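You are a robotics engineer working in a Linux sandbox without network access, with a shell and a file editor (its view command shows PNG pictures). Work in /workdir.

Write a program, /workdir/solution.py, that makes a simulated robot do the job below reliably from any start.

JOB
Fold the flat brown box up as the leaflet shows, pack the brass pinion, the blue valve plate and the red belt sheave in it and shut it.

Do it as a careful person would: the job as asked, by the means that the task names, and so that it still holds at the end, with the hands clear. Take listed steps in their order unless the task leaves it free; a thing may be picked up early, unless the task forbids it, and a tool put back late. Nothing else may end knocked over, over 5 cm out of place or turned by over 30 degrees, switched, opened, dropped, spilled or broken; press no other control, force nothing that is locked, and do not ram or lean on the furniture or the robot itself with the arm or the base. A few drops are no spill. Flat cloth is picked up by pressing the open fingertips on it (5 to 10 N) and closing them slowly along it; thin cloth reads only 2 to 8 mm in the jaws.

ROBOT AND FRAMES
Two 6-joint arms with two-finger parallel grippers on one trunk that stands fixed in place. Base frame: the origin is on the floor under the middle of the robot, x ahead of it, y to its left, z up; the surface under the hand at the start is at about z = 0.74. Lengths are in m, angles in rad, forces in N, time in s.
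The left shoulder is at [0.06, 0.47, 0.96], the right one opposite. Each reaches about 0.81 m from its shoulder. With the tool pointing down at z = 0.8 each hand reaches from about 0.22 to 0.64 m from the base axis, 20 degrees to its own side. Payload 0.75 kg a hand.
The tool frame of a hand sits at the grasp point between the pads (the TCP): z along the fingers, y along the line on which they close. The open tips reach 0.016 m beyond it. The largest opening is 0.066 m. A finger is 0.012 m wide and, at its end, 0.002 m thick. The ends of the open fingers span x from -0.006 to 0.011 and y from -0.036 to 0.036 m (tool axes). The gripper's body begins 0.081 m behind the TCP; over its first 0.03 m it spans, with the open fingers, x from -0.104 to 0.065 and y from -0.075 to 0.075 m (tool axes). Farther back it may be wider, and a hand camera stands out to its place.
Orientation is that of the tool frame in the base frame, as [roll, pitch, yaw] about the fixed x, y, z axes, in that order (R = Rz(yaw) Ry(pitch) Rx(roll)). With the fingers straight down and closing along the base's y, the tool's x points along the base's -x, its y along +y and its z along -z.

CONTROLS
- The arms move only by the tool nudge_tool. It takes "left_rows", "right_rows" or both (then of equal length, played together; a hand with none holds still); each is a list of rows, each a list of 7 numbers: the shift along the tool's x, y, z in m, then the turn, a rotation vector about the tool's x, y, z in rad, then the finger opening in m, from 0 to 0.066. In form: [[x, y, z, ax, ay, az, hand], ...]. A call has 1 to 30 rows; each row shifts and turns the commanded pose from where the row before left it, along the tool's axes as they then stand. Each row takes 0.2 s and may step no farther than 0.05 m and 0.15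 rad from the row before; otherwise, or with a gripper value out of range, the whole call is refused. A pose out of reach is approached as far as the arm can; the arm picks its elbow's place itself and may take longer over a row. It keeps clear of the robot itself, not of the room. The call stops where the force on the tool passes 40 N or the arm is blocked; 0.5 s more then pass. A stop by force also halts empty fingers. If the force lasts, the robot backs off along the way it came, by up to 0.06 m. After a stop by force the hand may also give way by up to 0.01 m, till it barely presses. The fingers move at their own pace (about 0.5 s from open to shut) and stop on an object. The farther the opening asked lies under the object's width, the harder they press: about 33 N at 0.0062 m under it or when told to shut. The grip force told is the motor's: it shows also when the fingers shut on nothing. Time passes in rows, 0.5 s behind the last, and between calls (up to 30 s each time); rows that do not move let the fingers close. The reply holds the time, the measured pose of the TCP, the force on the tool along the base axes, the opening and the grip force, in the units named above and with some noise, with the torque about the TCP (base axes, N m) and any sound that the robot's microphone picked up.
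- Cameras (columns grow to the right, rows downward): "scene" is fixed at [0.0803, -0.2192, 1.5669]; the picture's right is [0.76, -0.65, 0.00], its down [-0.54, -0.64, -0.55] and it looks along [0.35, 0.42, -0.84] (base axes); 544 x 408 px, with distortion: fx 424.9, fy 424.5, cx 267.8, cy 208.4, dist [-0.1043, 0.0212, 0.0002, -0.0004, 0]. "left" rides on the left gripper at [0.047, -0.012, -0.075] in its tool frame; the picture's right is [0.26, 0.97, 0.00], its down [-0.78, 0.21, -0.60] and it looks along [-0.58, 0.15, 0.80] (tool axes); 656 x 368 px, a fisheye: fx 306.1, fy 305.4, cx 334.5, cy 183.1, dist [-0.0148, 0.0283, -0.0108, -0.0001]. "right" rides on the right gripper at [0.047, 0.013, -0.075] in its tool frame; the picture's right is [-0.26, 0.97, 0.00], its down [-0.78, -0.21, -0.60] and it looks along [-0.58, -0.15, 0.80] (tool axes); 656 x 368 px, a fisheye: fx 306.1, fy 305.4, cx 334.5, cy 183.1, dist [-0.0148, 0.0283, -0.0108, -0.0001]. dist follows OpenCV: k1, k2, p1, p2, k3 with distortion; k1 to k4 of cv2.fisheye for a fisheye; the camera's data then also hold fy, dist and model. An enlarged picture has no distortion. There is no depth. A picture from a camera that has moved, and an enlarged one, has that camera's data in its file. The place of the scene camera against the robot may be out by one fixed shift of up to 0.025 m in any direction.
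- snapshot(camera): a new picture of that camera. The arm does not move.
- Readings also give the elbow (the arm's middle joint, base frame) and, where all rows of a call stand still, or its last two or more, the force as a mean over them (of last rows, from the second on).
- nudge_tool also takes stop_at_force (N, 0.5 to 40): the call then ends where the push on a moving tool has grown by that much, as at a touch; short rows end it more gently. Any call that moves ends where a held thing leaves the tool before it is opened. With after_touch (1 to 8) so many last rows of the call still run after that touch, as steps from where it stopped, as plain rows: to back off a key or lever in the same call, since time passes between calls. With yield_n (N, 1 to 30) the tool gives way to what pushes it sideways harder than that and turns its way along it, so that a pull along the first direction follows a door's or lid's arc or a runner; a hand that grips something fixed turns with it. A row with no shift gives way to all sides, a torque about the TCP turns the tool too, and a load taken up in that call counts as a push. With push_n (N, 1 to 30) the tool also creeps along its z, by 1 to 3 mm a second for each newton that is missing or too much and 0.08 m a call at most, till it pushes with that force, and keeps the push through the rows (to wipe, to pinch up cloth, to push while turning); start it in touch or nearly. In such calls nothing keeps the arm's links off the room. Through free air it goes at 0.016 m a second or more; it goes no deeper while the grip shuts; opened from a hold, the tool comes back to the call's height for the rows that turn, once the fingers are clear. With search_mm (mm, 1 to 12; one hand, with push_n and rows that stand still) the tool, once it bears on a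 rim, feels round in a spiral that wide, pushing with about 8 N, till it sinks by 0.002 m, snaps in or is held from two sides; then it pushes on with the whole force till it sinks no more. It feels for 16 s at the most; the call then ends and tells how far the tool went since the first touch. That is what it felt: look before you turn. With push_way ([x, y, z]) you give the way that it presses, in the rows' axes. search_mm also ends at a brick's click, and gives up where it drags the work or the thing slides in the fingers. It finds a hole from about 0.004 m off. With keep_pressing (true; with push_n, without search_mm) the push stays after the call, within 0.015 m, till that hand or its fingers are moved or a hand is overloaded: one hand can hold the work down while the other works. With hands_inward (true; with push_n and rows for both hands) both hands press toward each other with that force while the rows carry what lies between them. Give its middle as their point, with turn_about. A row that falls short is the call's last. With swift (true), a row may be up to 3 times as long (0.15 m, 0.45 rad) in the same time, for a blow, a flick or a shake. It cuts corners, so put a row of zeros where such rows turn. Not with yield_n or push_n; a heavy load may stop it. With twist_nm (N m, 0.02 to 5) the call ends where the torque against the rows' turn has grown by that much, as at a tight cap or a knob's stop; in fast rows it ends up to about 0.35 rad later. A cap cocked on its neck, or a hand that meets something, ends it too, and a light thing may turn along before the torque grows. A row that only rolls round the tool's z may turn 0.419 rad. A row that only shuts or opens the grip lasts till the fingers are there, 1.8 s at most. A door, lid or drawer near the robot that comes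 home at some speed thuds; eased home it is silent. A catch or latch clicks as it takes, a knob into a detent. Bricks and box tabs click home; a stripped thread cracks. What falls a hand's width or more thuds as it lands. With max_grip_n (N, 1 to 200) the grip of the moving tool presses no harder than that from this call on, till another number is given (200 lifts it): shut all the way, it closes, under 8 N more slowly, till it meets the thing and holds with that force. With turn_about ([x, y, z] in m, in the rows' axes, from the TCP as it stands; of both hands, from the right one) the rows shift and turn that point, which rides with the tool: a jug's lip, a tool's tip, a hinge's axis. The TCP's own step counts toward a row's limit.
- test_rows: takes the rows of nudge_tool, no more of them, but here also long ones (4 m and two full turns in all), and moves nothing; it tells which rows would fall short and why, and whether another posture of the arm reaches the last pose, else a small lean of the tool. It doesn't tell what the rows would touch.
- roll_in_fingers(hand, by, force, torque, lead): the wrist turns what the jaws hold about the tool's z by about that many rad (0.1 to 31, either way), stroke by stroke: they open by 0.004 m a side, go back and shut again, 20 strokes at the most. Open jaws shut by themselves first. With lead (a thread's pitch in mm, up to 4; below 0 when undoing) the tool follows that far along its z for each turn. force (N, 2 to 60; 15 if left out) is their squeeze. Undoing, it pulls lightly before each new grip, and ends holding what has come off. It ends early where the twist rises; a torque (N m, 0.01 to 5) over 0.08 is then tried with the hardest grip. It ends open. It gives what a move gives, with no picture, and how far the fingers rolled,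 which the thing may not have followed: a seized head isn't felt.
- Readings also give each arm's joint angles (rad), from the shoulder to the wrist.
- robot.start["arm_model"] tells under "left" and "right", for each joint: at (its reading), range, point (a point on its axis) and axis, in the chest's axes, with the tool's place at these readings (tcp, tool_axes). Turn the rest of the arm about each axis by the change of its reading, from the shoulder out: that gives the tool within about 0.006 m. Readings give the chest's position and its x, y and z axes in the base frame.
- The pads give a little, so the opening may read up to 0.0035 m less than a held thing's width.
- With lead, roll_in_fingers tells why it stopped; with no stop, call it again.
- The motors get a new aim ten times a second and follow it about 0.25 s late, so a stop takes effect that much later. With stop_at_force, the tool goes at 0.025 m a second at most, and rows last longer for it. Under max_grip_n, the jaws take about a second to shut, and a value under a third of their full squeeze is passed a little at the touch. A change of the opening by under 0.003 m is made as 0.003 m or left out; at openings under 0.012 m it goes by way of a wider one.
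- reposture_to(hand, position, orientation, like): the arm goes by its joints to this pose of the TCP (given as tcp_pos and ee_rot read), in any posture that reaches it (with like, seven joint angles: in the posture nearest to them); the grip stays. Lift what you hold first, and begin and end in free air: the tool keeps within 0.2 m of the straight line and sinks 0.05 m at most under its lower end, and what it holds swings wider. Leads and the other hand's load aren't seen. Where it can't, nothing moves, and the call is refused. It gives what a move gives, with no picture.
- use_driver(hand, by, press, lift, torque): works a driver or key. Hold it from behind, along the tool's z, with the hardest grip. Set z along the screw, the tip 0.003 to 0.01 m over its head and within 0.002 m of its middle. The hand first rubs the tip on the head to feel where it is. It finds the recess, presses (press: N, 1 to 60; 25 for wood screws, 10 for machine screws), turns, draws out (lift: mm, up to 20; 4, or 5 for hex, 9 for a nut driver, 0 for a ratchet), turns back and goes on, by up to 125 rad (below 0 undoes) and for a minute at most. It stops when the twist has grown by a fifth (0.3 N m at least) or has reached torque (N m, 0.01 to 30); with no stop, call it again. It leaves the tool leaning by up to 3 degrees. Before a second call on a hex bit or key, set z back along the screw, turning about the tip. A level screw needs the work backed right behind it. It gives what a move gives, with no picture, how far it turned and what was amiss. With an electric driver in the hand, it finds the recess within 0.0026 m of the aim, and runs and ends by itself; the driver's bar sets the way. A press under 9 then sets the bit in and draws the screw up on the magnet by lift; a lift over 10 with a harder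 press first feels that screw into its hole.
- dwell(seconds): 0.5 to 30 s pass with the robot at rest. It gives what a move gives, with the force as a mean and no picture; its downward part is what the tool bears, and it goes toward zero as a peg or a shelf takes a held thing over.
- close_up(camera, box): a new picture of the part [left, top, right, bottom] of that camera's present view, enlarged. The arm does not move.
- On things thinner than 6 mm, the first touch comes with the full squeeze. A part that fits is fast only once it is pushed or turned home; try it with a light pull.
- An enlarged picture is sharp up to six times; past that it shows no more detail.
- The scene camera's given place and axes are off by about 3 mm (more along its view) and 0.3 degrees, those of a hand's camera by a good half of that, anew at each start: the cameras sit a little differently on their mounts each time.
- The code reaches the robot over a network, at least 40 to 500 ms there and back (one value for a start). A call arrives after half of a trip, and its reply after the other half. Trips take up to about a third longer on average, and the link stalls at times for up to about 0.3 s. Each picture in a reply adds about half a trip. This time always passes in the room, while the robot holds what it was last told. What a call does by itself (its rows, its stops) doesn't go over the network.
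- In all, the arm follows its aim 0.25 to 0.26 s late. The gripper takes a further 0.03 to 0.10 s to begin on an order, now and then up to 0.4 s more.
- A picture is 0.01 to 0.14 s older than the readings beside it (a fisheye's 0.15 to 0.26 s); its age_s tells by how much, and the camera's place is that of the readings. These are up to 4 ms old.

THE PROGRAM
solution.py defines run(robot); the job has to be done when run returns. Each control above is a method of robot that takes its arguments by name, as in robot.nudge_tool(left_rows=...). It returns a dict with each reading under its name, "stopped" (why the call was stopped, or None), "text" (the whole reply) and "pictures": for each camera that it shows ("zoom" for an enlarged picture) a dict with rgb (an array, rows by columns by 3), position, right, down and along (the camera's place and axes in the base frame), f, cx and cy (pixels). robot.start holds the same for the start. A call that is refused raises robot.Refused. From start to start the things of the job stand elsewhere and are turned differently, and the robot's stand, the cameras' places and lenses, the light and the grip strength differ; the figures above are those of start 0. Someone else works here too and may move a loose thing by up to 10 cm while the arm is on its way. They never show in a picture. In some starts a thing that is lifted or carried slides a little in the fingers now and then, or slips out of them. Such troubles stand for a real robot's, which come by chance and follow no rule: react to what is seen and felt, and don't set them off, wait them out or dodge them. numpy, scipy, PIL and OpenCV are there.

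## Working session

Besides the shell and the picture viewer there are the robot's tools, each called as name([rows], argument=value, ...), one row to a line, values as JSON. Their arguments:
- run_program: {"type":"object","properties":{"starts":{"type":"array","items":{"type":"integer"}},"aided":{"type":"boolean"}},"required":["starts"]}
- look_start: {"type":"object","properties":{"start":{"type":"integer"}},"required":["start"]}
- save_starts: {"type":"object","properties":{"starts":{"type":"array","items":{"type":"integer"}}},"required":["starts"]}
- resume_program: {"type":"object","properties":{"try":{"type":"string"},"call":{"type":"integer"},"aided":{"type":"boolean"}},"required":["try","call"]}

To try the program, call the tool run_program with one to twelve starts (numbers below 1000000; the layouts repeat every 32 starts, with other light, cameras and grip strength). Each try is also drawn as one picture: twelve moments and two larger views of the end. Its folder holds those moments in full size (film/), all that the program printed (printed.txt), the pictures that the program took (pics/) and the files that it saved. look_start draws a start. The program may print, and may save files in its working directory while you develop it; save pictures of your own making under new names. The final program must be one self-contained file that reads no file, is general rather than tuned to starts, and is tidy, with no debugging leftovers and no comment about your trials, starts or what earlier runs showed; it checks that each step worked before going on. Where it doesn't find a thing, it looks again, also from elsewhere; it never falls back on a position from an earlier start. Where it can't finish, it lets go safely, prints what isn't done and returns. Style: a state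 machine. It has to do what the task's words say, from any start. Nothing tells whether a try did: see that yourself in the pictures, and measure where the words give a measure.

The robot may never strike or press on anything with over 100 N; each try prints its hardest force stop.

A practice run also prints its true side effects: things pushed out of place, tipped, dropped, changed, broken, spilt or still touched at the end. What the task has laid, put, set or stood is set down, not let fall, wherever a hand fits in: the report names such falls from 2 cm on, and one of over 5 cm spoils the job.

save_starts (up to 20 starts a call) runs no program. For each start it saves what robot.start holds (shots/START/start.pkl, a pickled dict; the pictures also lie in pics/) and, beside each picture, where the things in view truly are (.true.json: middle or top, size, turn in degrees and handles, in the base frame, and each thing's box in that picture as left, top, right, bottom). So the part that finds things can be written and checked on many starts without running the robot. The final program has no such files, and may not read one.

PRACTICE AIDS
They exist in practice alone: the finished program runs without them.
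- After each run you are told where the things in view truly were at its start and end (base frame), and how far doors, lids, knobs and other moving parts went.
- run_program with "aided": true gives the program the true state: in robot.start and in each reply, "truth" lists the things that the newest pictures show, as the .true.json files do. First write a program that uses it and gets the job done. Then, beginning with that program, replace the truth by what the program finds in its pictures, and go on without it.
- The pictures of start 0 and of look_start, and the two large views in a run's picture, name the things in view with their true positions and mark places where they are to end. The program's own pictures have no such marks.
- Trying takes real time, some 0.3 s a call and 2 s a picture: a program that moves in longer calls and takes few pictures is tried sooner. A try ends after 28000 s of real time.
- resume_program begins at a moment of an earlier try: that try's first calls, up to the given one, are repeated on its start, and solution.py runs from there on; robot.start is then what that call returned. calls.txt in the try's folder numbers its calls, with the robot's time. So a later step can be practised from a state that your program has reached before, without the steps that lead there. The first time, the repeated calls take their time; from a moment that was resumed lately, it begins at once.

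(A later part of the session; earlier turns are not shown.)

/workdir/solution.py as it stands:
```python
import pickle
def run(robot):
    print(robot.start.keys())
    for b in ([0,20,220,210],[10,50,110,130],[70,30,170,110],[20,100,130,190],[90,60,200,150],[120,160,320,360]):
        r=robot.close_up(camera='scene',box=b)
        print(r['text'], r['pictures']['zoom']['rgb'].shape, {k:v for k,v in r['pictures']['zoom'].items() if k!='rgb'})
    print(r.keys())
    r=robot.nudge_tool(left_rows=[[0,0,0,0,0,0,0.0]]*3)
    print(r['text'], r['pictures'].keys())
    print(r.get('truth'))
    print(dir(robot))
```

```bash
cd /workdir; ls -R runs/002_start2; cut -c1-900 runs/002_start2/printed.txt | head -150 | tail -70; cat runs/002_start2/calls.txt
```

```text
runs/002_start2:
calls.txt
film
film.png
pics
printed.txt
solution.py

runs/002_start2/film:
00_0s.png
01_0s.png
02_0s.png
03_6s.png
04_6s.png
05_6s.png
06_6s.png
07_6s.png
08_6s.png
09_6s.png
10_6s.png
11_6s.png

runs/002_start2/pics:
000_left.json
000_left.png
000_right.json
000_right.png
000_scene.json
000_scene.png
001_zoom.json
001_zoom.png
002_zoom.json
002_zoom.png
003_zoom.json
003_zoom.png
004_zoom.json
004_zoom.png
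005_zoom.json
005_zoom.png
006_zoom.json
006_zoom.png
dict_keys(['stopped', 'text', 'clock', 'left_tcp_pos', 'left_ee_rot', 'left_contact_force', 'left_torque', 'left_gripper_width', 'left_finger_force', 'left_joint angles', 'left_elbow', 'right_tcp_pos', 'right_ee_rot', 'right_contact_force', 'right_torque', 'right_gripper_width', 'right_finger_force', 'right_joint angles', 'right_elbow', 'chest position', 'chest axes', 'truth', 'pictures', 'arm_model'])
2.03 times; it has an f, cx and cy of its own (410, 544, 3) {'position': array([-0.0016,  0.7786,  1.3584]), 'right': array([-0.8694, -0.494 ,  0.    ]), 'down': array([-0.3155,  0.5552, -0.7696]), 'along': array([ 0.3802, -0.6691, -0.6386]), 'f': 891.4, 'cx': 605.1, 'cy': 406.1, 'age_s': 0.118}
4.72 times; it has an f, cx and cy of its own (410, 544, 3) {'position': array([-0.0016,  0.7786,  1.3584]), 'right': array([-0.8694, -0.494 ,  0.    ]), 'down': array([-0.3155,  0.5552, -0.7696]), 'along': array([ 0.3802, -0.6691, -0.6386]), 'f': 2069.9, 'cx': 1289.1, 'cy': 786.1, 'age_s': 0.134}
4.76 times; it has an f, cx and cy of its own (410, 544, 3) {'position': array([-0.0016,  0.7786,  1.3584]), 'right': array([-0.8694, -0.494 ,  0.    ]), 'down': array([-0.3155,  0.5552, -0.7696]), 'along': array([ 0.3802, -0.6691, -0.6386]), 'f': 2086.7, 'cx': 995.7, 'cy': 882.9, 'age_s': 0.107}
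4.34 times; it has an f, cx and cy of its own (410, 544, 3) {'position': array([-0.0016,  0.7786,  1.3584]), 'right': array([-0.8694, -0.494 ,  0.    ]), 'down': array([-0.3155,  0.5552, -0.7696]), 'along': array([ 0.3802, -0.6691, -0.6386]), 'f': 1904.6, 'cx': 1133.5, 'cy': 490.1, 'age_s': 0.114}
4.34 times; it has an f, cx and cy of its own (410, 544, 3) {'position': array([-0.0016,  0.7786,  1.3584]), 'right': array([-0.8694, -0.494 ,  0.    ]), 'down': array([-0.3155,  0.5552, -0.7696]), 'along': array([ 0.3802, -0.6691, -0.6386]), 'f': 1906.4, 'cx': 817.4, 'cy': 664.5, 'age_s': 0.133}
2.00 times; it has an f, cx and cy of its own (410, 544, 3) {'position': array([-0.0016,  0.7786,  1.3584]), 'right': array([-0.8694, -0.494 ,  0.    ]), 'down': array([-0.3155,  0.5552, -0.7696]), 'along': array([ 0.3802, -0.6691, -0.6386]), 'f': 878.9, 'cx': 370.5, 'cy': 98.1, 'age_s': 0.136}
dict_keys(['stopped', 'text', '2.00 times; it has an f, cx and cy of its own', 'truth', 'pictures'])
clock: 5.8
left_tcp_pos: [0.3274, 0.1329, 0.9826]
left_ee_rot: [3.124, -0.014, 3.14]
left_contact_force: [2.3, -2.9, 0.5]
left_mean force: [1.28, -1.87, 0.56]
left_torque: [0.07, -0.02, 0.05]
left_gripper_width: 0.0
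left_finger_force: 26.8
left_joint angles: [0.899, 0.276, 0.0, 1.463, 0.002, 1.426, 0.895]
left_elbow: [0.1459, 0.3607, 1.2319]
right_tcp_pos: [0.3868, -0.154, 0.9724]
right_ee_rot: [-3.126, -0.016, -3.136]
right_contact_force: [2.1, 3.3, 0.5]
right_mean force: [2.73, 2.62, 0.82]
right_torque: [-0.1, 0.03, -0.01]
right_gripper_width: 0.066
right_finger_force: 0.1
right_joint angles: [0.768, 0.365, 0.0, 1.363, 0.0, 1.436, 0.763]
right_elbow: [0.1772, -0.3569, 1.2189]
left joints allow a turn about the tool's z of: [3.84, -2.094]
chest position: [0.0001, -0.0, 0.9602]
chest axes: [[1.0, 0.0, 0.0], [0.0, 1.0, 0.0], [0.0, 0.0, 1.0]] dict_keys([])
[{'name': 'flat brown box', 'centre': [0.41, 0.209, 0.741], 'size': [0.183, 0.153, 0.003], 'yaw': 17.0, 'tilt': 0, 'foot_top_z': [0.74, 0.743]}, {'name': 'brass pinion', 'centre': [0.513, -0.178, 0.749], 'size': [0.047, 0.047, 0.018], 'yaw': -158.0, 'tilt': 0, 'foot_top_z': [0.74, 0.758]}, {'name': 'flat brown box inside', 'top': [0.409, 0.21, 0.743], 'size': [0.156, 0.116], 'yaw': 17.0}, {'name': 'blue valve plate', 'centre': [0.365, -0.1, 0.749], 'size': [0.066, 0.04, 0.018], 'yaw': 62.0, 'tilt': 0, 'foot_top_z': [0.74, 0.758]}, {'name': 'red belt sheave', 'centre': [0.365, -0.229, 0.749], 'size': [0.05, 0.05, 0.018], 'yaw': 7.0, 'tilt': 0, 'foot_top_z': [0.74, 0.758]}, {'name': 'flat brown box left front ear', 'centre': [0.33, 0.078, 0.741], 'handles': [[0.345, 0.059, 0.741]], 'moves': 'turns', 'axis': [-0.96, -0.29, 0.0], 'pivot': [0.321, 0.105, 0.741], 'now': -0.0, 'shut_open': [90.
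['Refused', '__class__', '__copy__', '__deepcopy__', '__delattr__', '__dict__', '__dir__', '__doc__', '__eq__', '__firstlineno__', '__format__', '__ge__', '__getattr__', '__getattribute__', '__getstate__', '__gt__', '__hash__', '__init__', '__init_subclass__', '__le__', '__lt__', '__module__', '__ne__', '__new__', '__reduce__', '__reduce_ex__', '__repr__', '__setattr__', '__sizeof__', '__static_attributes__', '__str__', '__subclasshook__', '__weakref__', '_answer', '_n', 'start']
1 0.3 s close_up
2 0.9 s close_up
3 1.6 s close_up
4 2.2 s close_up
5 2.8 s close_up
6 3.5 s close_up
7 5.8 s nudge_tool
```

```bash
cd /workdir; python3 - <<'E'
from PIL import Image
W=Image.new('RGB',(544*3,410*2))
for i in range(6):
    W.paste(Image.open(f'runs/002_start2/pics/00{i+1}_zoom.png'),((i%3)*544,(i//3)*410))
W.save('/tmp/m.png')
E
```

```text
(no output)
```

View /tmp/m.png

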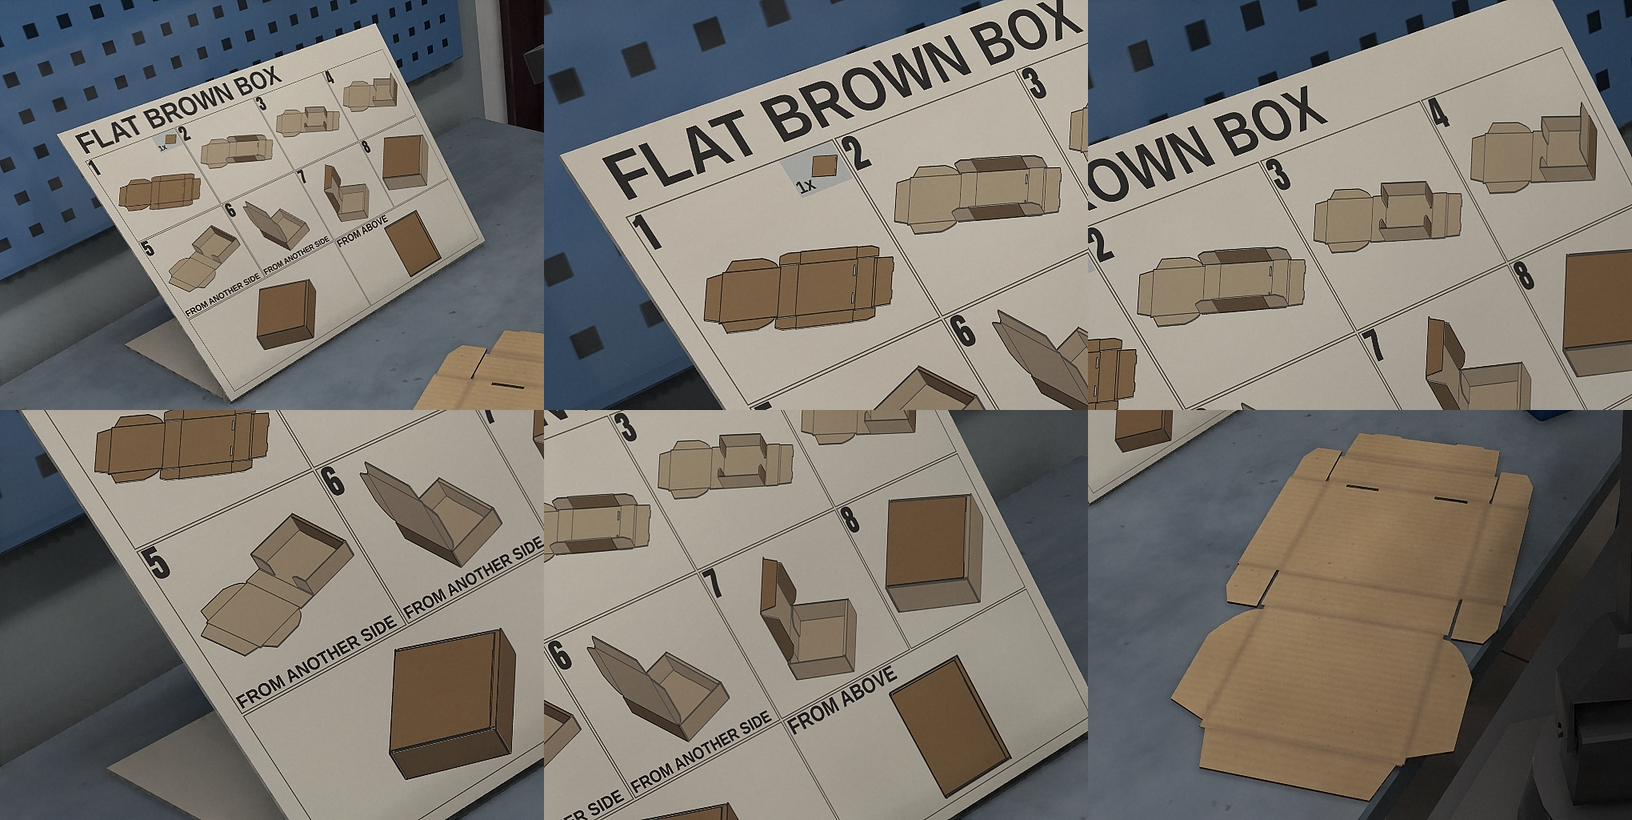

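View /workdir/runs/002_start2/film.png

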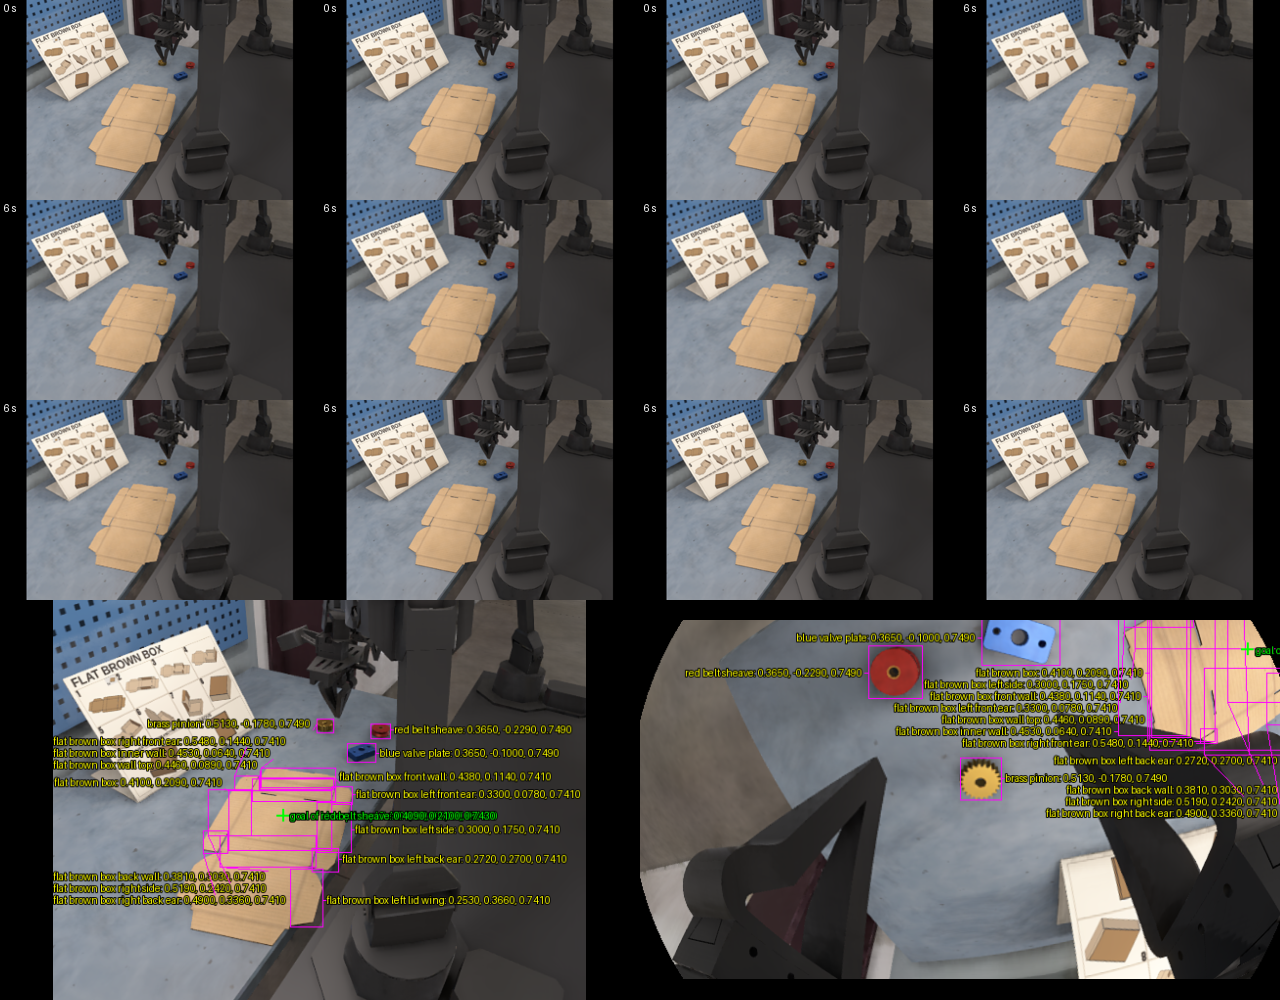

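```bash
cd /workdir; pip list 2>/dev/null | head -50; which gcc g++ ; python3 - <<'E'
import json,numpy as np,collections
D=collections.defaultdict(list)
for i in range(16):
    T={}
    for c in ['scene','left','right']:
        for t in json.load(open(f'shots/{i}/pics/000_{c}.true.json'))['things']: T[t['name']]=t
    b=T['flat brown box']; a=np.radians(b['yaw']); R=np.array([[np.cos(a),np.sin(a),0],[-np.sin(a),np.cos(a),0],[0,0,1]]); c=np.array(b['centre'])
    for n,t in T.items():
        if 'pivot' in t:
            D[n].append(np.r_[R@(t['centre']-c),R@(t['pivot']-c),R@t['axis'],R@(t.get('handles',[c])[0]-c)])
        elif n not in ('flat brown box','flat brown box inside','brass pinion','blue valve plate','red belt sheave'): print(i,t)
np.set_printoptions(precision=1,suppress=True,linewidth=200)
for n,v in D.items(): print(n[15:].ljust(18),len(v),np.mean(v,0)*np.array([1000]*6+[1]*3+[1000]*3))
E
```

```text
left side          16 [-114.3    0.2    0.   -91.6    0.2    0.     0.     1.     0.     0.     0.     0. ]
left back ear      16 [-113.9   98.9    0.  -114.8   73.4    0.     1.    -0.     0.  -104.9  117.9    0. ]
left front ear     16 [-114.3 -101.5    0.  -114.9  -72.9    0.    -1.     0.     0.  -105.1 -123.6    0. ]
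back wall          16 [ 0.1 99.4  0.  -0.1 76.8  0.   1.  -0.   0.   0.   0.   0. ]
front wall         16 [ -0.2 -99.2   0.   -0.2 -76.4   0.   -1.    0.    0.    0.    0.    0. ]
wall top           16 [  -0.2 -125.1    0.    -0.  -121.4    0.    -1.     0.     0.     0.     0.     0. ]
left lid wing      9 [-104.1  196.2    0.   -87.   193.3    0.     0.     1.     0.  -116.   206.4    0. ]
inner wall         15 [  -0.4 -150.4    0.    -0.3 -128.2    0.    -1.     0.     0.    -0.4 -164.6    0. ]
lid                12 [  0.  193.4   0.    0.1 121.9   0.    1.    0.    0.    0.    0.    0. ]
right side         15 [114.1   0.1   0.   91.4   0.2   0.   -0.   -1.    0.    0.    0.    0. ]
right back ear     14 [114.   98.7   0.  114.8  73.4   0.    1.   -0.    0.  109.7 117.8   0. ]
right front ear    11 [ 113.8 -101.9    0.   114.7  -73.2    0.    -1.     0.     0.   109.6 -123.9    0. ]
right lid wing     1 [102.8 197.1   0.   85.  194.2   0.    0.   -1.    0.  114.7 207.2   0. ]which: no gcc in (/usr/local/sbin:/usr/local/bin:/usr/sbin:/usr/bin:/sbin:/bin)
which: no g++ in (/usr/local/sbin:/usr/local/bin:/usr/sbin:/usr/bin:/sbin:/bin)
```

```bash
cd /workdir; python3 -c "
import pkgutil; print(sorted(m.name for m in pkgutil.iter_modules() if 'site-packages' in str(m.module_finder)))"; python3 --version
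mkdir -p dev; cat > dev/lib0.py <<'E'
import numpy as np, pickle
from scipy.spatial.transform import Rotation as Rot, Slerp
np.set_printoptions(precision=4, suppress=True, linewidth=200)
def eul(e): return Rot.from_euler('xyz', e).as_matrix()
def rv(v): return Rot.from_rotvec(v).as_matrix()
def logm(R): return Rot.from_matrix(R).as_rotvec()
def Rz(a): return rv([0,0,a])
DOWN=np.diag([-1.,1,-1])
class Bot:
    def __init__(s, robot):
        s.r=robot; s.last=robot.start; s.cmd={}; s.log=[]
        for h in ('left','right'):
            s.cmd[h]=[*s.meas(h), s.last[h+'_gripper_width']]
    def meas(s,h):
        return np.array(s.last[h+'_tcp_pos']), eul(s.last[h+'_ee_rot'])
    def rows(s,h,path):
        p,R,g=s.cmd[h]; out=[]
        for q,Q,g in path:
            out.append([*map(float,R.T@(q-p)),*map(float,logm(R.T@Q)),float(g)]); p,R=q,Q
        return out
    def line(s,h,q,Q=None,g=None,step=0.03,ang=0.13,n=None,frm=None):
        p,R,g0=frm or s.cmd[h]; q=np.array(q,float); Q=R if Q is None else Q; g=g0 if g is None else g
        w=logm(R.T@Q)
        n=n or max(1,int(np.ceil(max(np.linalg.norm(q-p)/step,np.linalg.norm(w)/ang))))
        return [(p+(q-p)*k/n,R@rv(w*k/n),g) for k in range(1,n+1)]
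    def play(s,left=None,right=None,quiet=False,**kw):
        P={h:list(p) for h,p in (('left',left),('right',right)) if p}
        n=max(map(len,P.values()))
        for h in P: P[h]+= [P[h][-1]]*(n-len(P[h]))
        for i in range(0,n,30):
            r=s.r.nudge_tool(**{h+'_rows':s.rows(h,P[h][i:i+30]) for h in P},**kw); s.last=r
            for h in P: s.cmd[h]=list(P[h][i:i+30][-1])
            if r['stopped']:
                print('STOPPED',r['stopped']); break
        if not quiet:
            for h in P: s.show(h)
        return r
    def show(s,h):
        p,R=s.meas(h); c=s.cmd[h]
        print(f"t={s.last['clock']} {h} p={p} err_mm={np.round((p-c[0])*1000,1)} rot_deg={np.round(np.degrees(logm(R@c[1].T)),1)} F={s.last[h+'_contact_force']} w={s.last[h+'_gripper_width']} q={s.last[h+'_joint angles']}")
def truth(r): return {t['name'].replace('flat brown box ',''):t for t in r['truth']}
E
cat dev/lib0.py - > solution.py <<'E'
def run(robot):
    b=Bot(robot); T=truth(robot.start); B=T['flat brown box']; c=np.array(B['centre']); a=np.radians(B['yaw'])
    b.show('left'); b.show('right')
    for k in range(3): b.play(left=b.line('left',b.cmd['left'][0]))
    b.play(right=b.line('right',[0.35,-0.3,1.0]))
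    for k in range(3): b.play(right=b.line('right',b.cmd['right'][0]))
    b.play(right=b.line('right',[0.35,-0.3,0.9]))
    b.play(right=b.line('right',[0.35,-0.3,1.0]))
    b.play(right=b.line('right',[0.45,-0.3,1.0]))
    b.play(right=b.line('right',[0.35,-0.3,1.0]))
    for k in range(6): b.play(right=b.line('right',b.cmd['right'][0]+[0.002,0,0]))
    for k in range(6): b.play(right=b.line('right',b.cmd['right'][0]+[0,0,-0.002]))
    # camera straight down over the blank
    for dv,z in ((0.05,1.0),(-0.1,0.9),(0.05,0.9),(0.2,0.9)):
        R=Rz(a)@DOWN@rv([0,0.5,0])
        b.play(left=b.line('left',c+Rz(a)@[0,dv,0]+[0,0,z-0.74],R,0.066))
        robot.dwell(seconds=0.5)
        r=robot.snapshot(camera='left'); print(r['text']); print({k:v for k,v in r['pictures']['left'].items() if k!='rgb'})
        robot.close_up(camera='left',box=[170,0,500,185])
        robot.close_up(camera='left',box=[170,100,500,285])
    for bx in ([130,160,230,240],[210,160,310,240],[130,220,230,300],[210,220,310,300],[110,280,210,360],[190,280,290,360]):
        robot.close_up(camera='scene',box=bx)
E
```

```text
['OpenGL', 'PIL', 'absl', 'etils', 'fsspec', 'glfw', 'importlib_resources', 'mujoco', 'numpy', 'scipy', 'typing_extensions', 'zipp']
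Python 3.13.15
```

run_program(starts=[2], aided=true)

```text
start 2: the program ran to its end; ended at 55 s after 49 calls; force stops 0; side effects: none; picture: runs/003_start2/film.png
truly, at the start (base frame, m): flat brown box middle [0.41, 0.209, 0.741], turned 17.0 degrees; brass pinion middle [0.513, -0.178, 0.749], turned -158.0 degrees; flat brown box inside top [0.409, 0.21, 0.743], turned 17.0 degrees; blue valve plate middle [0.365, -0.1, 0.749], turned 62.0 degrees; red belt sheave middle [0.365, -0.229, 0.749], turned 7.0 degrees; flat brown box left front ear middle [0.33, 0.078, 0.741], turned to -0.0 degrees (shut 90.0, open 0.0); flat brown box left side middle [0.3, 0.175, 0.741], turned to 0.0 degrees (shut 90.0, open 0.0); flat brown box front wall middle [0.438, 0.114, 0.741], turned to -0.0 degrees (shut 90.0, open 0.0); flat brown box wall top middle [0.446, 0.089, 0.741], turned to -0.0 degrees (shut 90.0, open 0.0); flat brown box inner wall middle [0.453, 0.064, 0.741], turned to 0.0 degrees (shut 90.0, open 0.0); flat brown box left back ear middle [0.272, 0.27, 0.741], turned to 0.0 degrees (shut 90.0, open 0.0); flat brown box back wall middle [0.381, 0.303, 0.741], turned to -0.0 degrees (shut 90.0, open 0.0); flat brown box right front ear middle [0.548, 0.144, 0.741], turned to -0.0 degrees (shut 90.0, open 0.0); flat brown box right side middle [0.519, 0.242, 0.741], turned to 0.0 degrees (shut 90.0, open 0.0); flat brown box left lid wing middle [0.253, 0.366, 0.741], turned to 0.0 degrees (shut 90.0, open 0.0); flat brown box right back ear middle [0.49, 0.336, 0.741], turned to 0.0 degrees (shut 90.0, open 0.0)
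truly, at the end (base frame, m): flat brown box middle [0.41, 0.209, 0.741], turned 17.0 degrees; brass pinion middle [0.513, -0.178, 0.749], turned -158.0 degrees; flat brown box inside top [0.409, 0.21, 0.743], turned 17.0 degrees; blue valve plate middle [0.365, -0.1, 0.749], turned 62.0 degrees; red belt sheave middle [0.365, -0.229, 0.749], turned 7.0 degrees; flat brown box lid middle [0.353, 0.393, 0.741], turned to -0.0 degrees (shut 90.0, open 0.0); flat brown box lid flap middle [0.327, 0.479, 0.741], turned to 0.0 degrees (shut 90.0, open 0.0); flat brown box back wall middle [0.381, 0.303, 0.741], turned to -0.0 degrees (shut 90.0, open 0.0); flat brown box left lid wing middle [0.253, 0.366, 0.741], turned to 0.0 degrees (shut 90.0, open 0.0); flat brown box right lid wing middle [0.452, 0.426, 0.741], turned to 0.0 degrees (shut 90.0, open 0.0); flat brown box left back ear middle [0.272, 0.27, 0.741], turned to 0.0 degrees (shut 90.0, open 0.0); flat brown box right back ear middle [0.49, 0.336, 0.741], turned to 0.0 degrees (shut 90.0, open 0.0); flat brown box left side middle [0.3, 0.175, 0.741], turned to 0.0 degrees (shut 90.0, open 0.0); flat brown box right side middle [0.519, 0.242, 0.741], turned to 0.0 degrees (shut 90.0, open 0.0); flat brown box front wall middle [0.438, 0.114, 0.741], turned to -0.0 degrees (shut 90.0, open 0.0); flat brown box left front ear middle [0.33, 0.078, 0.741], turned to -0.0 degrees (shut 90.0, open 0.0)
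truly, parts that move: flat brown box left front ear turns from 90 (shut) to 0 (open) degrees: -0 at the start, -0 to -0 on the way, -0 at the end; flat brown box left side turns from 90 (shut) to 0 (open) degrees: 0 at the start, 0 to 0 on the way, 0 at the end; flat brown box front wall turns from 90 (shut) to 0 (open) degrees: -0 at the start, -0 to -0 on the way, -0 at the end; flat brown box wall top turns from 90 (shut) to 0 (open) degrees: -0 at the start, -0 to -0 on the way, -0 at the end; flat brown box inner wall turns from 90 (shut) to 0 (open) degrees: 0 at the start, 0 to 0 on the way, 0 at the end; flat brown box left back ear turns from 90 (shut) to 0 (open) degrees: 0 at the start, 0 to 0 on the way, 0 at the end; flat brown box back wall turns from 90 (shut) to 0 (open) degrees: -0 at the start, -0 to -0 on the way, -0 at the end; flat brown box right front ear turns from 90 (shut) to 0 (open) degrees: -0 at the start, -0 to -0 on the way, -0 at the end
, 3.1] w=0.066 q=[0.518, -0.014, 0.0, 1.796, 0.002, 1.372, 0.51]
t=27.2 right p=[ 0.3615 -0.2979  0.9974] err_mm=[-0.5  2.1  5.4] rot_deg=[ 0.8 -0.6  0.1] F=[1.0, 1.2, 2.2] w=0.066 q=[0.518, -0.012, 0.0, 1.798, 0.002, 1.367, 0.51]
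t=28.4 right p=[ 0.362  -0.298   0.9948] err_mm=[0.  2.  4.8] rot_deg=[ 0.8 -0.6  0.1] F=[0.7, 1.7, 3.3] w=0.066 q=[0.518, -0.01, 0.0, 1.803, 0.002, 1.356, 0.51]
t=29.5 right p=[ 0.3615 -0.2981  0.9926] err_mm=[-0.5  1.9  4.6] rot_deg=[ 0.8 -0.6  0.1] F=[0.6, 1.7, 3.6] w=0.066 q=[0.517, -0.01, 0.0, 1.81, 0.002, 1.351, 0.51]
t=31.4 left p=[0.3936 0.2589 1.0021] err_mm=[-1.8  2.1  1.1] rot_deg=[-0.1 -0.3  0.3] F=[-8.9, 4.0, -3.2] w=0.066 q=[0.407, 0.372, 0.0, 1.333, 0.326, 1.812, 0.724]
taken
{'position': array([0.3921, 0.2442, 1.0909]), 'right': array([-0.5009,  0.8574,  0.1179]), 'down': array([0.8624, 0.483 , 0.152 ]), 'along': array([ 0.0733,  0.1777, -0.9813]), 'f': 306.1, 'cx': 334.5, 'cy': 183.1, 'fy': 305.4, 'dist': array([-0.0148,  0.0283, -0.0108, -0.0001]), 'model': 'fisheye', 'age_s': 0.26}
t=37.3 left p=[0.4399 0.1156 0.903 ] err_mm=[0.7 2.2 2. ] rot_deg=[-0.  -0.2  0. ] F=[-13.6, 9.7, -1.3] w=0.066 q=[0.606, 0.913, 0.0, 0.717, 0.398, 1.817, 0.939]
taken
{'position': array([0.4393, 0.1012, 0.9916]), 'right': array([-0.4974,  0.8593,  0.1196]), 'down': array([0.8643, 0.4788, 0.1541]), 'along': array([ 0.0751,  0.18  , -0.9808]), 'f': 306.1, 'cx': 334.5, 'cy': 183.1, 'fy': 305.4, 'dist': array([-0.0148,  0.0283, -0.0108, -0.0001]), 'model': 'fisheye', 'age_s': 0.238}
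t=42.5 left p=[0.3961 0.2536 0.8963] err_mm=[ 0.7 -3.2 -4.7] rot_deg=[-0.3  0.8  0.3] F=[8.1, -3.7, -2.4] w=0.066 q=[0.41, 0.499, 0.0, 1.501, 0.33, 1.548, 0.635]
taken
{'position': array([0.3953, 0.2401, 0.9846]), 'right': array([-0.4987,  0.8579,  0.1232]), 'down': array([0.8649, 0.4831, 0.1366]), 'along': array([ 0.0577,  0.1748, -0.983 ]), 'f': 306.1, 'cx': 334.5, 'cy': 183.1, 'fy': 305.4, 'dist': array([-0.0148,  0.0283, -0.0108, -0.0001]), 'model': 'fisheye', 'age_s': 0.253}
t=48.0 left p=[0.3531 0.3956 0.8983] err_mm=[ 1.6 -4.7 -2.7] rot_deg=[-0.9  0.5  0.3] F=[6.2, -1.0, -2.0] w=0.066 q=[0.112, 0.264, 0.0, 1.876, 0.209, 1.477, 0.339]
taken
{'position': array([0.3522, 0.3828, 0.9868]), 'right': array([-0.4974,  0.8601,  0.113 ]), 'down': array([0.8652, 0.4826, 0.1359]), 'along': array([ 0.0624,  0.1653, -0.9842]), 'f': 306.1, 'cx': 334.5, 'cy': 183.1, 'fy': 305.4, 'dist': array([-0.0148,  0.0283, -0.0108, -0.0001]), 'model': 'fisheye', 'age_s': 0.241}
```

```bash
cd /workdir; head -28 runs/003_start2/printed.txt | cut -c1-170; ls runs/003_start2/pics | grep png; cat > dev/mont.py <<'E'
import sys
from PIL import Image
def mont(files,cols,out='/tmp/m.png',scale=1):
    ims=[Image.open(f).convert('RGB') if isinstance(f,str) else f for f in files]
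    if scale!=1: ims=[i.resize((int(i.width*scale),int(i.height*scale)),Image.LANCZOS) for i in ims]
    w=max(i.width for i in ims); h=max(i.height for i in ims)
    W=Image.new('RGB',(w*cols,h*((len(ims)+cols-1)//cols)))
    for k,i in enumerate(ims): W.paste(i,((k%cols)*w,(k//cols)*h))
    W.save(out)
if __name__=='__main__':
    mont(sys.argv[3:],int(sys.argv[1]),scale=float(sys.argv[2]))
E
python3 dev/mont.py 3 1 $(ls runs/003_start2/pics/*.png | tail -n +4 | head -12); python3 -c "import mujoco; print(mujoco.__version__)"
```

```text
t=0.0 left p=[0.3273 0.1332 0.9826] err_mm=[0. 0. 0.] rot_deg=[0. 0. 0.] F=[0.2, -0.2, 0.7] w=0.066 q=[0.899, 0.276, 0.0, 1.463, 0.0, 1.428, 0.895]
t=0.0 right p=[ 0.3864 -0.1544  0.9724] err_mm=[0. 0. 0.] rot_deg=[0. 0. 0.] F=[-0.9, 0.8, 0.1] w=0.066 q=[0.768, 0.365, 0.0, 1.363, 0.0, 1.438, 0.763]
t=1.0 left p=[0.3271 0.1329 0.9826] err_mm=[-0.2 -0.3  0. ] rot_deg=[-0.1  0.   0.1] F=[2.3, -2.9, 0.5] w=0.066 q=[0.899, 0.276, 0.0, 1.463, 0.002, 1.426, 0.895]
t=2.1 left p=[0.3271 0.1329 0.9826] err_mm=[-0.2 -0.3  0. ] rot_deg=[-0.1  0.   0.1] F=[1.6, -2.9, 0.4] w=0.066 q=[0.899, 0.276, 0.0, 1.463, 0.002, 1.426, 0.895]
t=3.2 left p=[0.3271 0.1329 0.9826] err_mm=[-0.2 -0.3  0. ] rot_deg=[-0.1  0.   0.1] F=[0.9, -2.7, 0.9] w=0.066 q=[0.899, 0.276, 0.0, 1.463, 0.002, 1.426, 0.895]
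t=5.4 right p=[ 0.3507 -0.2976  0.9997] err_mm=[ 0.7  2.4 -0.3] rot_deg=[ 0.5 -0.1 -0.1] F=[5.8, 2.8, 0.9] w=0.066 q=[0.534, -0.037, 0.0, 1.817, 0.002, 1.381, 0.531]
t=6.5 right p=[ 0.3502 -0.2979  0.9995] err_mm=[ 0.2  2.1 -0.5] rot_deg=[ 0.4  0.1 -0.1] F=[5.7, 3.9, 1.5] w=0.066 q=[0.534, -0.037, 0.0, 1.819, 0.002, 1.382, 0.531]
t=7.6 right p=[ 0.3502 -0.2979  0.9995] err_mm=[ 0.2  2.1 -0.5] rot_deg=[ 0.4  0.1 -0.1] F=[5.2, 4.0, 1.1] w=0.066 q=[0.534, -0.037, 0.0, 1.819, 0.002, 1.382, 0.531]
t=8.8 right p=[ 0.3502 -0.2979  0.9995] err_mm=[ 0.2  2.1 -0.5] rot_deg=[ 0.4  0.1 -0.1] F=[5.4, 3.8, 0.2] w=0.066 q=[0.534, -0.037, 0.0, 1.819, 0.002, 1.382, 0.531]
t=10.5 right p=[ 0.3511 -0.2982  0.9055] err_mm=[1.1 1.8 5.5] rot_deg=[ 0.8 -0.6 -0.2] F=[0.6, 0.4, 1.8] w=0.066 q=[0.532, 0.068, 0.0, 2.026, 0.0, 1.056, 0.529]
t=12.3 right p=[ 0.3468 -0.3001  0.9929] err_mm=[-3.2 -0.1 -7.1] rot_deg=[-0.1  0.9  0. ] F=[-0.9, 0.3, -4.4] w=0.066 q=[0.534, -0.035, 0.0, 1.84, 0.002, 1.377, 0.529]
t=14.0 right p=[ 0.4462 -0.2994  0.9995] err_mm=[-3.8  0.6 -0.5] rot_deg=[ 0.5  0.3 -0.1] F=[-7.1, -3.2, -1.9] w=0.066 q=[0.415, 0.243, 0.0, 1.456, 0.002, 1.47, 0.41]
t=15.8 right p=[ 0.352  -0.2998  0.9999] err_mm=[ 2.   0.2 -0.1] rot_deg=[0.4 0.2 0. ] F=[6.0, 3.0, 1.7] w=0.066 q=[0.527, -0.033, 0.0, 1.813, 0.002, 1.388, 0.52]
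t=16.9 right p=[ 0.3516 -0.3     0.9996] err_mm=[-0.4  0.  -0.4] rot_deg=[ 0.4  0.2 -0.1] F=[3.7, 2.5, 1.9] w=0.066 q=[0.527, -0.035, 0.0, 1.817, 0.002, 1.386, 0.52]
t=18.0 right p=[ 0.3516 -0.3001  0.9996] err_mm=[-2.4 -0.1 -0.4] rot_deg=[ 0.4  0.2 -0.1] F=[-0.8, -0.3, -1.5] w=0.066 q=[0.527, -0.035, 0.0, 1.817, 0.002, 1.386, 0.52]
t=19.1 right p=[ 0.3518 -0.3002  0.9995] err_mm=[-4.2 -0.2 -0.5] rot_deg=[0.4 0.2 0. ] F=[-6.2, -3.9, -3.3] w=0.066 q=[0.527, -0.035, 0.0, 1.817, 0.002, 1.386, 0.518]
t=20.3 right p=[ 0.3535 -0.2996  0.9996] err_mm=[-4.5  0.4 -0.4] rot_deg=[0.4 0.2 0. ] F=[-5.8, -1.8, -3.4] w=0.066 q=[0.525, -0.031, 0.0, 1.812, 0.002, 1.384, 0.518]
t=21.4 right p=[ 0.3558 -0.3     0.9999] err_mm=[-4.2  0.  -0.1] rot_deg=[ 0.4  0.1 -0. ] F=[-6.8, -2.4, -3.1] w=0.066 q=[0.52, -0.024, 0.0, 1.803, 0.002, 1.386, 0.513]
t=22.6 right p=[ 0.3577 -0.2994  0.9998] err_mm=[-4.3  0.6 -0.2] rot_deg=[0.4 0.1 0.1] F=[-6.2, -3.0, -2.0] w=0.066 q=[0.52, -0.019, 0.0, 1.796, 0.002, 1.388, 0.513]
t=23.7 right p=[ 0.3586 -0.2991  0.999 ] err_mm=[-3.4  0.9  1. ] rot_deg=[0.5 0.1 0.1] F=[-4.6, -1.7, -0.3] w=0.066 q=[0.518, -0.016, 0.0, 1.796, 0.002, 1.384, 0.511]
t=24.9 right p=[ 0.3597 -0.299   0.9992] err_mm=[-2.3  1.   3.2] rot_deg=[ 0.6 -0.2  0. ] F=[-2.0, -0.9, 0.6] w=0.066 q=[0.518, -0.016, 0.0, 1.796, 0.002, 1.379, 0.51]
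t=26.0 right p=[ 0.361  -0.2983  0.9981] err_mm=[-1.   1.7  4.1] rot_deg=[ 0.7 -0.5  0. ] F=[1.3, -0.3, 3.1] w=0.066 q=[0.518, -0.014, 0.0, 1.796, 0.002, 1.372, 0.51]
t=27.2 right p=[ 0.3615 -0.2979  0.9974] err_mm=[-0.5  2.1  5.4] rot_deg=[ 0.8 -0.6  0.1] F=[1.0, 1.2, 2.2] w=0.066 q=[0.518, -0.012, 0.0, 1.798, 0.002, 1.367, 0.51]
t=28.4 right p=[ 0.362  -0.298   0.9948] err_mm=[0.  2.  4.8] rot_deg=[ 0.8 -0.6  0.1] F=[0.7, 1.7, 3.3] w=0.066 q=[0.518, -0.01, 0.0, 1.803, 0.002, 1.356, 0.51]
t=29.5 right p=[ 0.3615 -0.2981  0.9926] err_mm=[-0.5  1.9  4.6] rot_deg=[ 0.8 -0.6  0.1] F=[0.6, 1.7, 3.6] w=0.066 q=[0.517, -0.01, 0.0, 1.81, 0.002, 1.351, 0.51]
t=31.4 left p=[0.3936 0.2589 1.0021] err_mm=[-1.8  2.1  1.1] rot_deg=[-0.1 -0.3  0.3] F=[-8.9, 4.0, -3.2] w=0.066 q=[0.407, 0.372, 0.0, 1.333, 0.326, 1.812, 0.724]
taken
{'position': array([0.3921, 0.2442, 1.0909]), 'right': array([-0.5009,  0.8574,  0.1179]), 'down': array([0.8624, 0.483 , 0.152 ]), 'along': array([ 0.0733,  0.1777, -0.9
000_left.png
000_right.png
000_scene.png
032_left.png
033_zoom.png
034_zoom.png
038_left.png
039_zoom.png
040_zoom.png
044_left.png
045_zoom.png
046_zoom.png
050_left.png
051_zoom.png
052_zoom.png
053_zoom.png
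054_zoom.png
055_zoom.png
056_zoom.png
057_zoom.png
058_zoom.png
3.10.0
```

View /tmp/m.png

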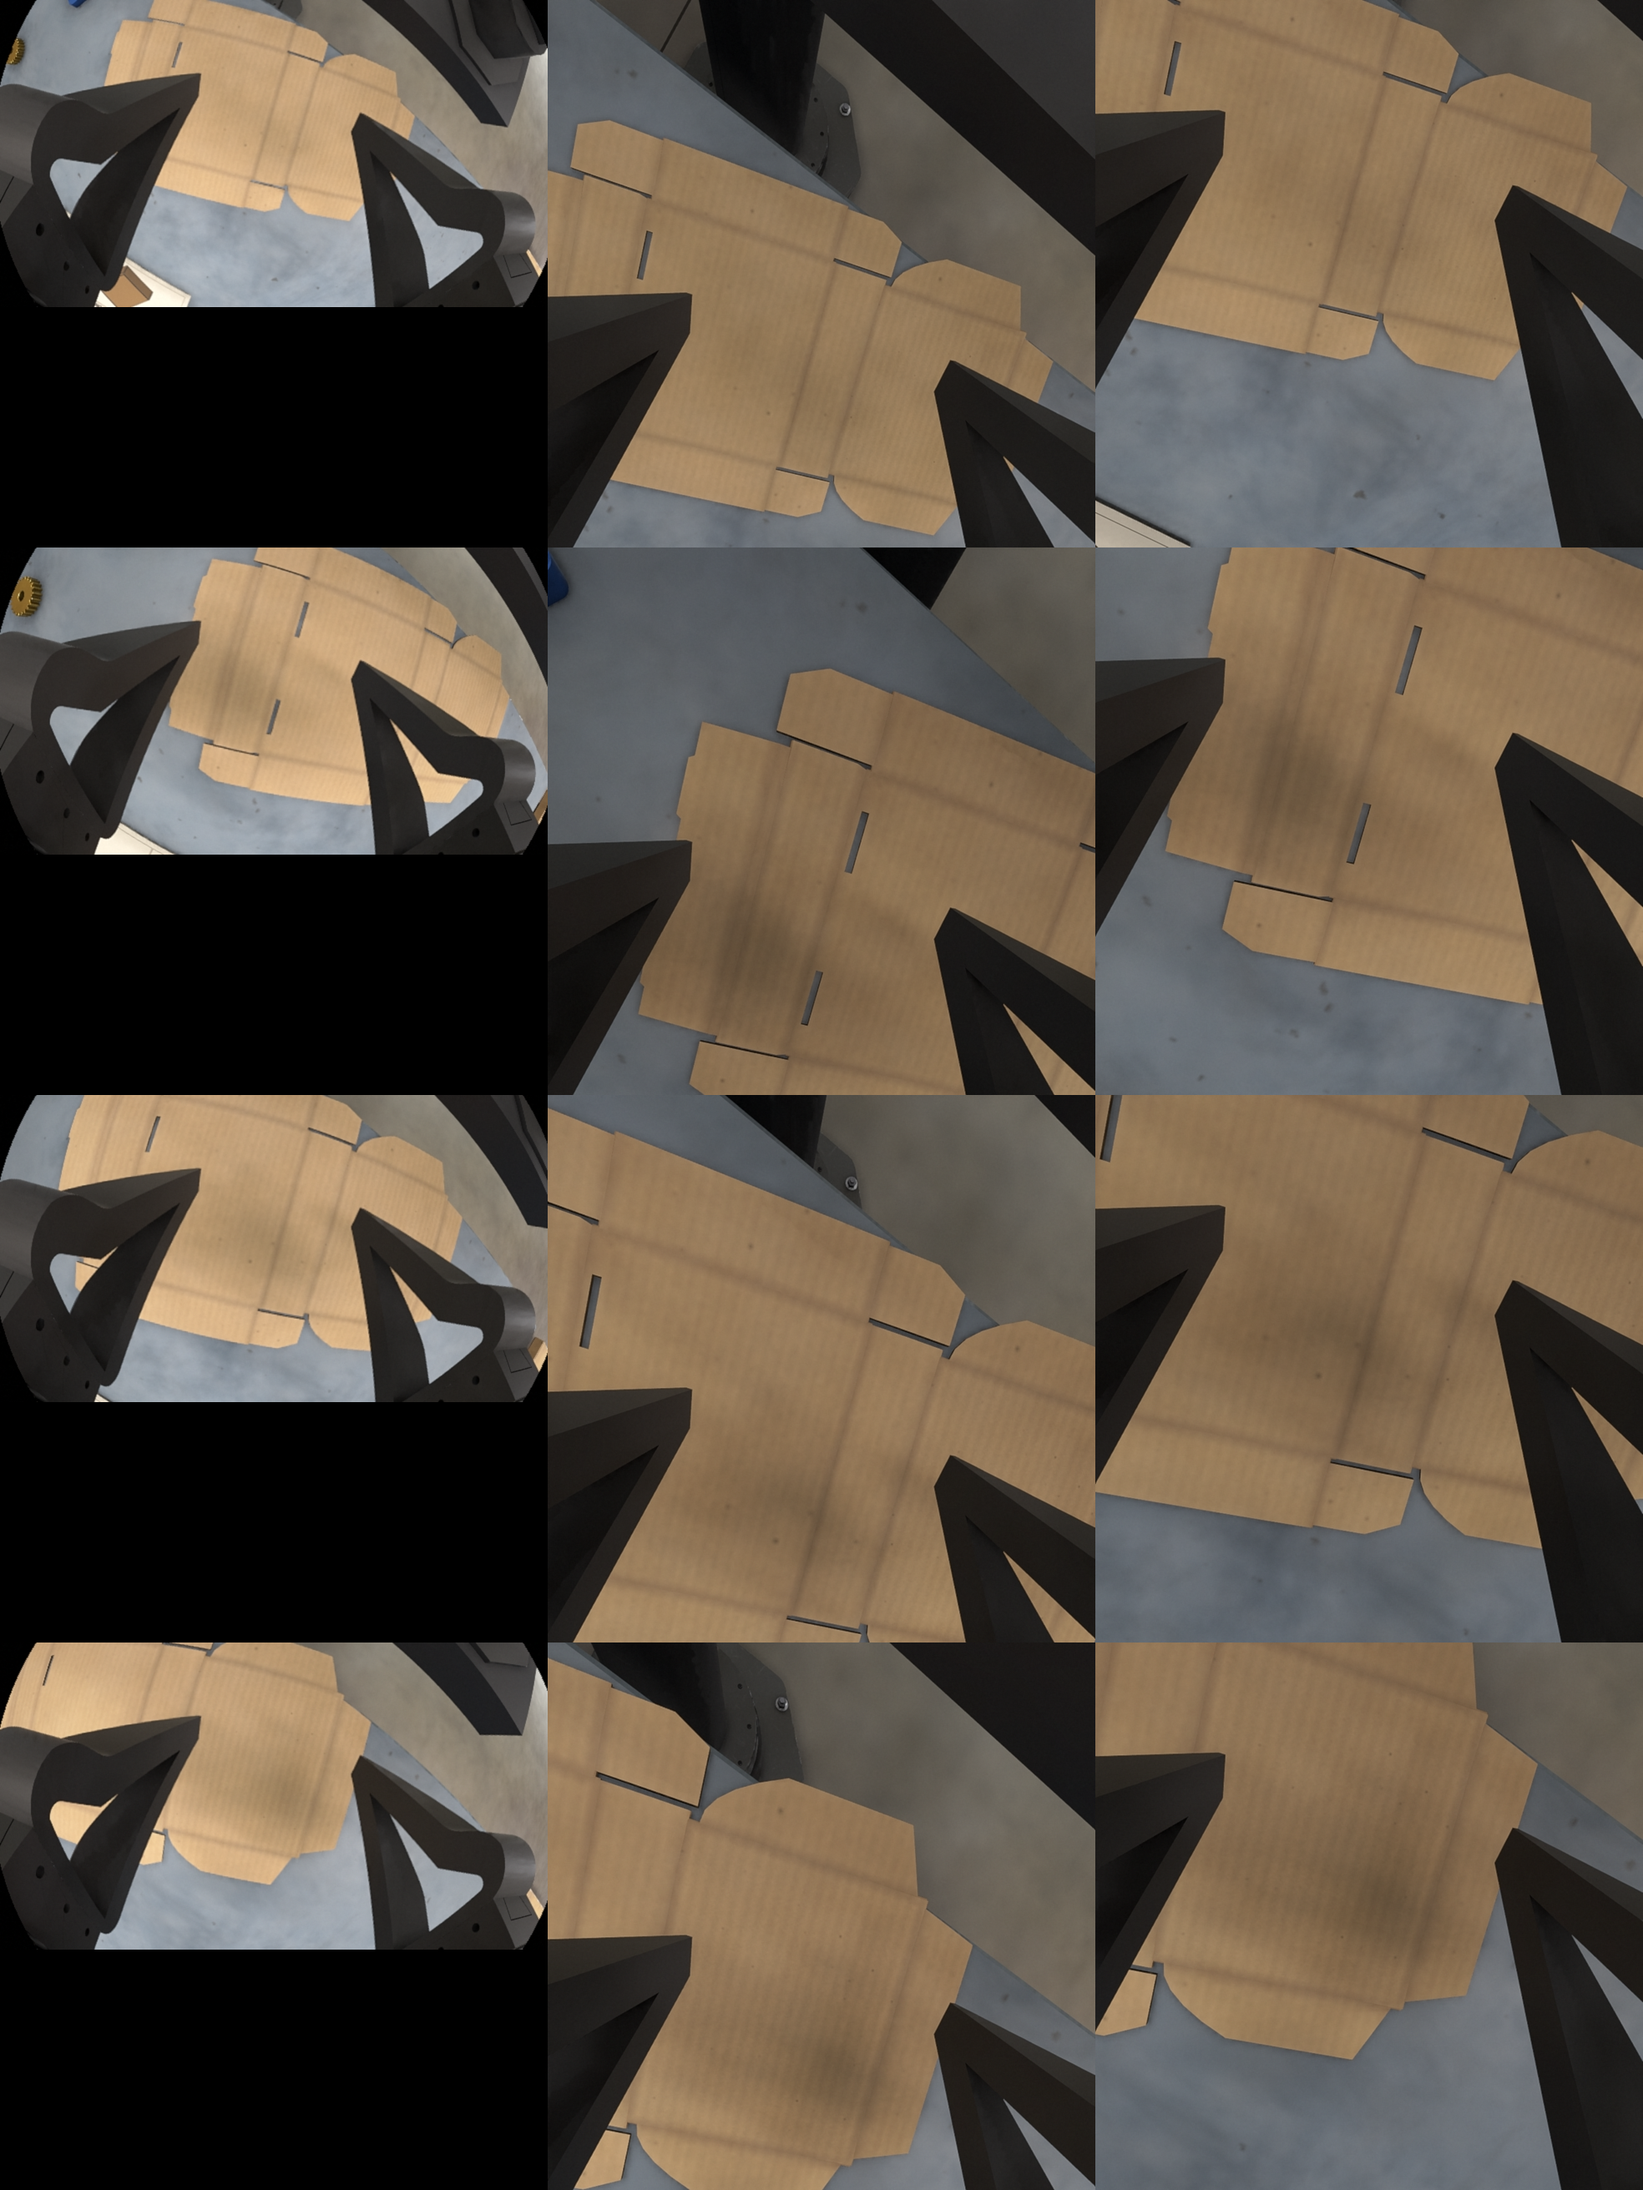

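```bash
cd /workdir; cat > dev/cam0.py <<'E'
import numpy as np, json, cv2
from PIL import Image
def load(path):
    d=json.load(open(path[:-4]+'.json')); d['rgb']=np.array(Image.open(path).convert('RGB'))
    for k in ('position','right','down','along'): d[k]=np.array(d[k])
    return d
def proj_cam(d,c):
    x,y,z=c[...,0],c[...,1],c[...,2]; m=d.get('model')
    if m=='fisheye':
        r=np.hypot(x,y)+1e-12; t=np.arctan2(r,z); k=d['dist']; t2=t*t
        s=t*(1+t2*(k[0]+t2*(k[1]+t2*(k[2]+t2*k[3]))))/r; a,b=x*s,y*s
    else:
        a,b=x/z,y/z
        if m=='radial':
            k=d['dist']; r2=a*a+b*b; s=1+r2*(k[0]+r2*(k[1]+r2*k[4]))
            a,b=a*s+2*k[2]*a*b+k[3]*(r2+2*a*a), b*s+k[2]*(r2+2*b*b)+2*k[3]*a*b
    return np.stack([d['f']*a+d['cx'],d.get('fy',d['f'])*b+d['cy']],-1)
def proj(d,P):
    return proj_cam(d,(P-d['position'])@np.stack([d['right'],d['down'],d['along']],1))
E
python3 - <<'E'
import sys; sys.path.insert(0,'dev')
from cam0 import *
from mont import mont
a=np.radians(17); R=np.array([[np.cos(a),-np.sin(a),0],[np.sin(a),np.cos(a),0],[0,0,1]]); c=np.array([0.41,0.209,0.743])
V,U=np.meshgrid(np.arange(-200,330,0.5),np.arange(-160,160,0.5))
P=np.stack([U,V,0*U],-1)/1000@R.T+c
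out=[]
for f in ['runs/002_start2/pics/006_zoom.png','runs/003_start2/pics/033_zoom.png']:
    d=load(f); px=proj(d,P).astype(np.float32)
    out.append(Image.fromarray(cv2.remap(d['rgb'],px[...,0],px[...,1],cv2.INTER_CUBIC)))
mont(out,1)
E
```

```text
(no output)
```

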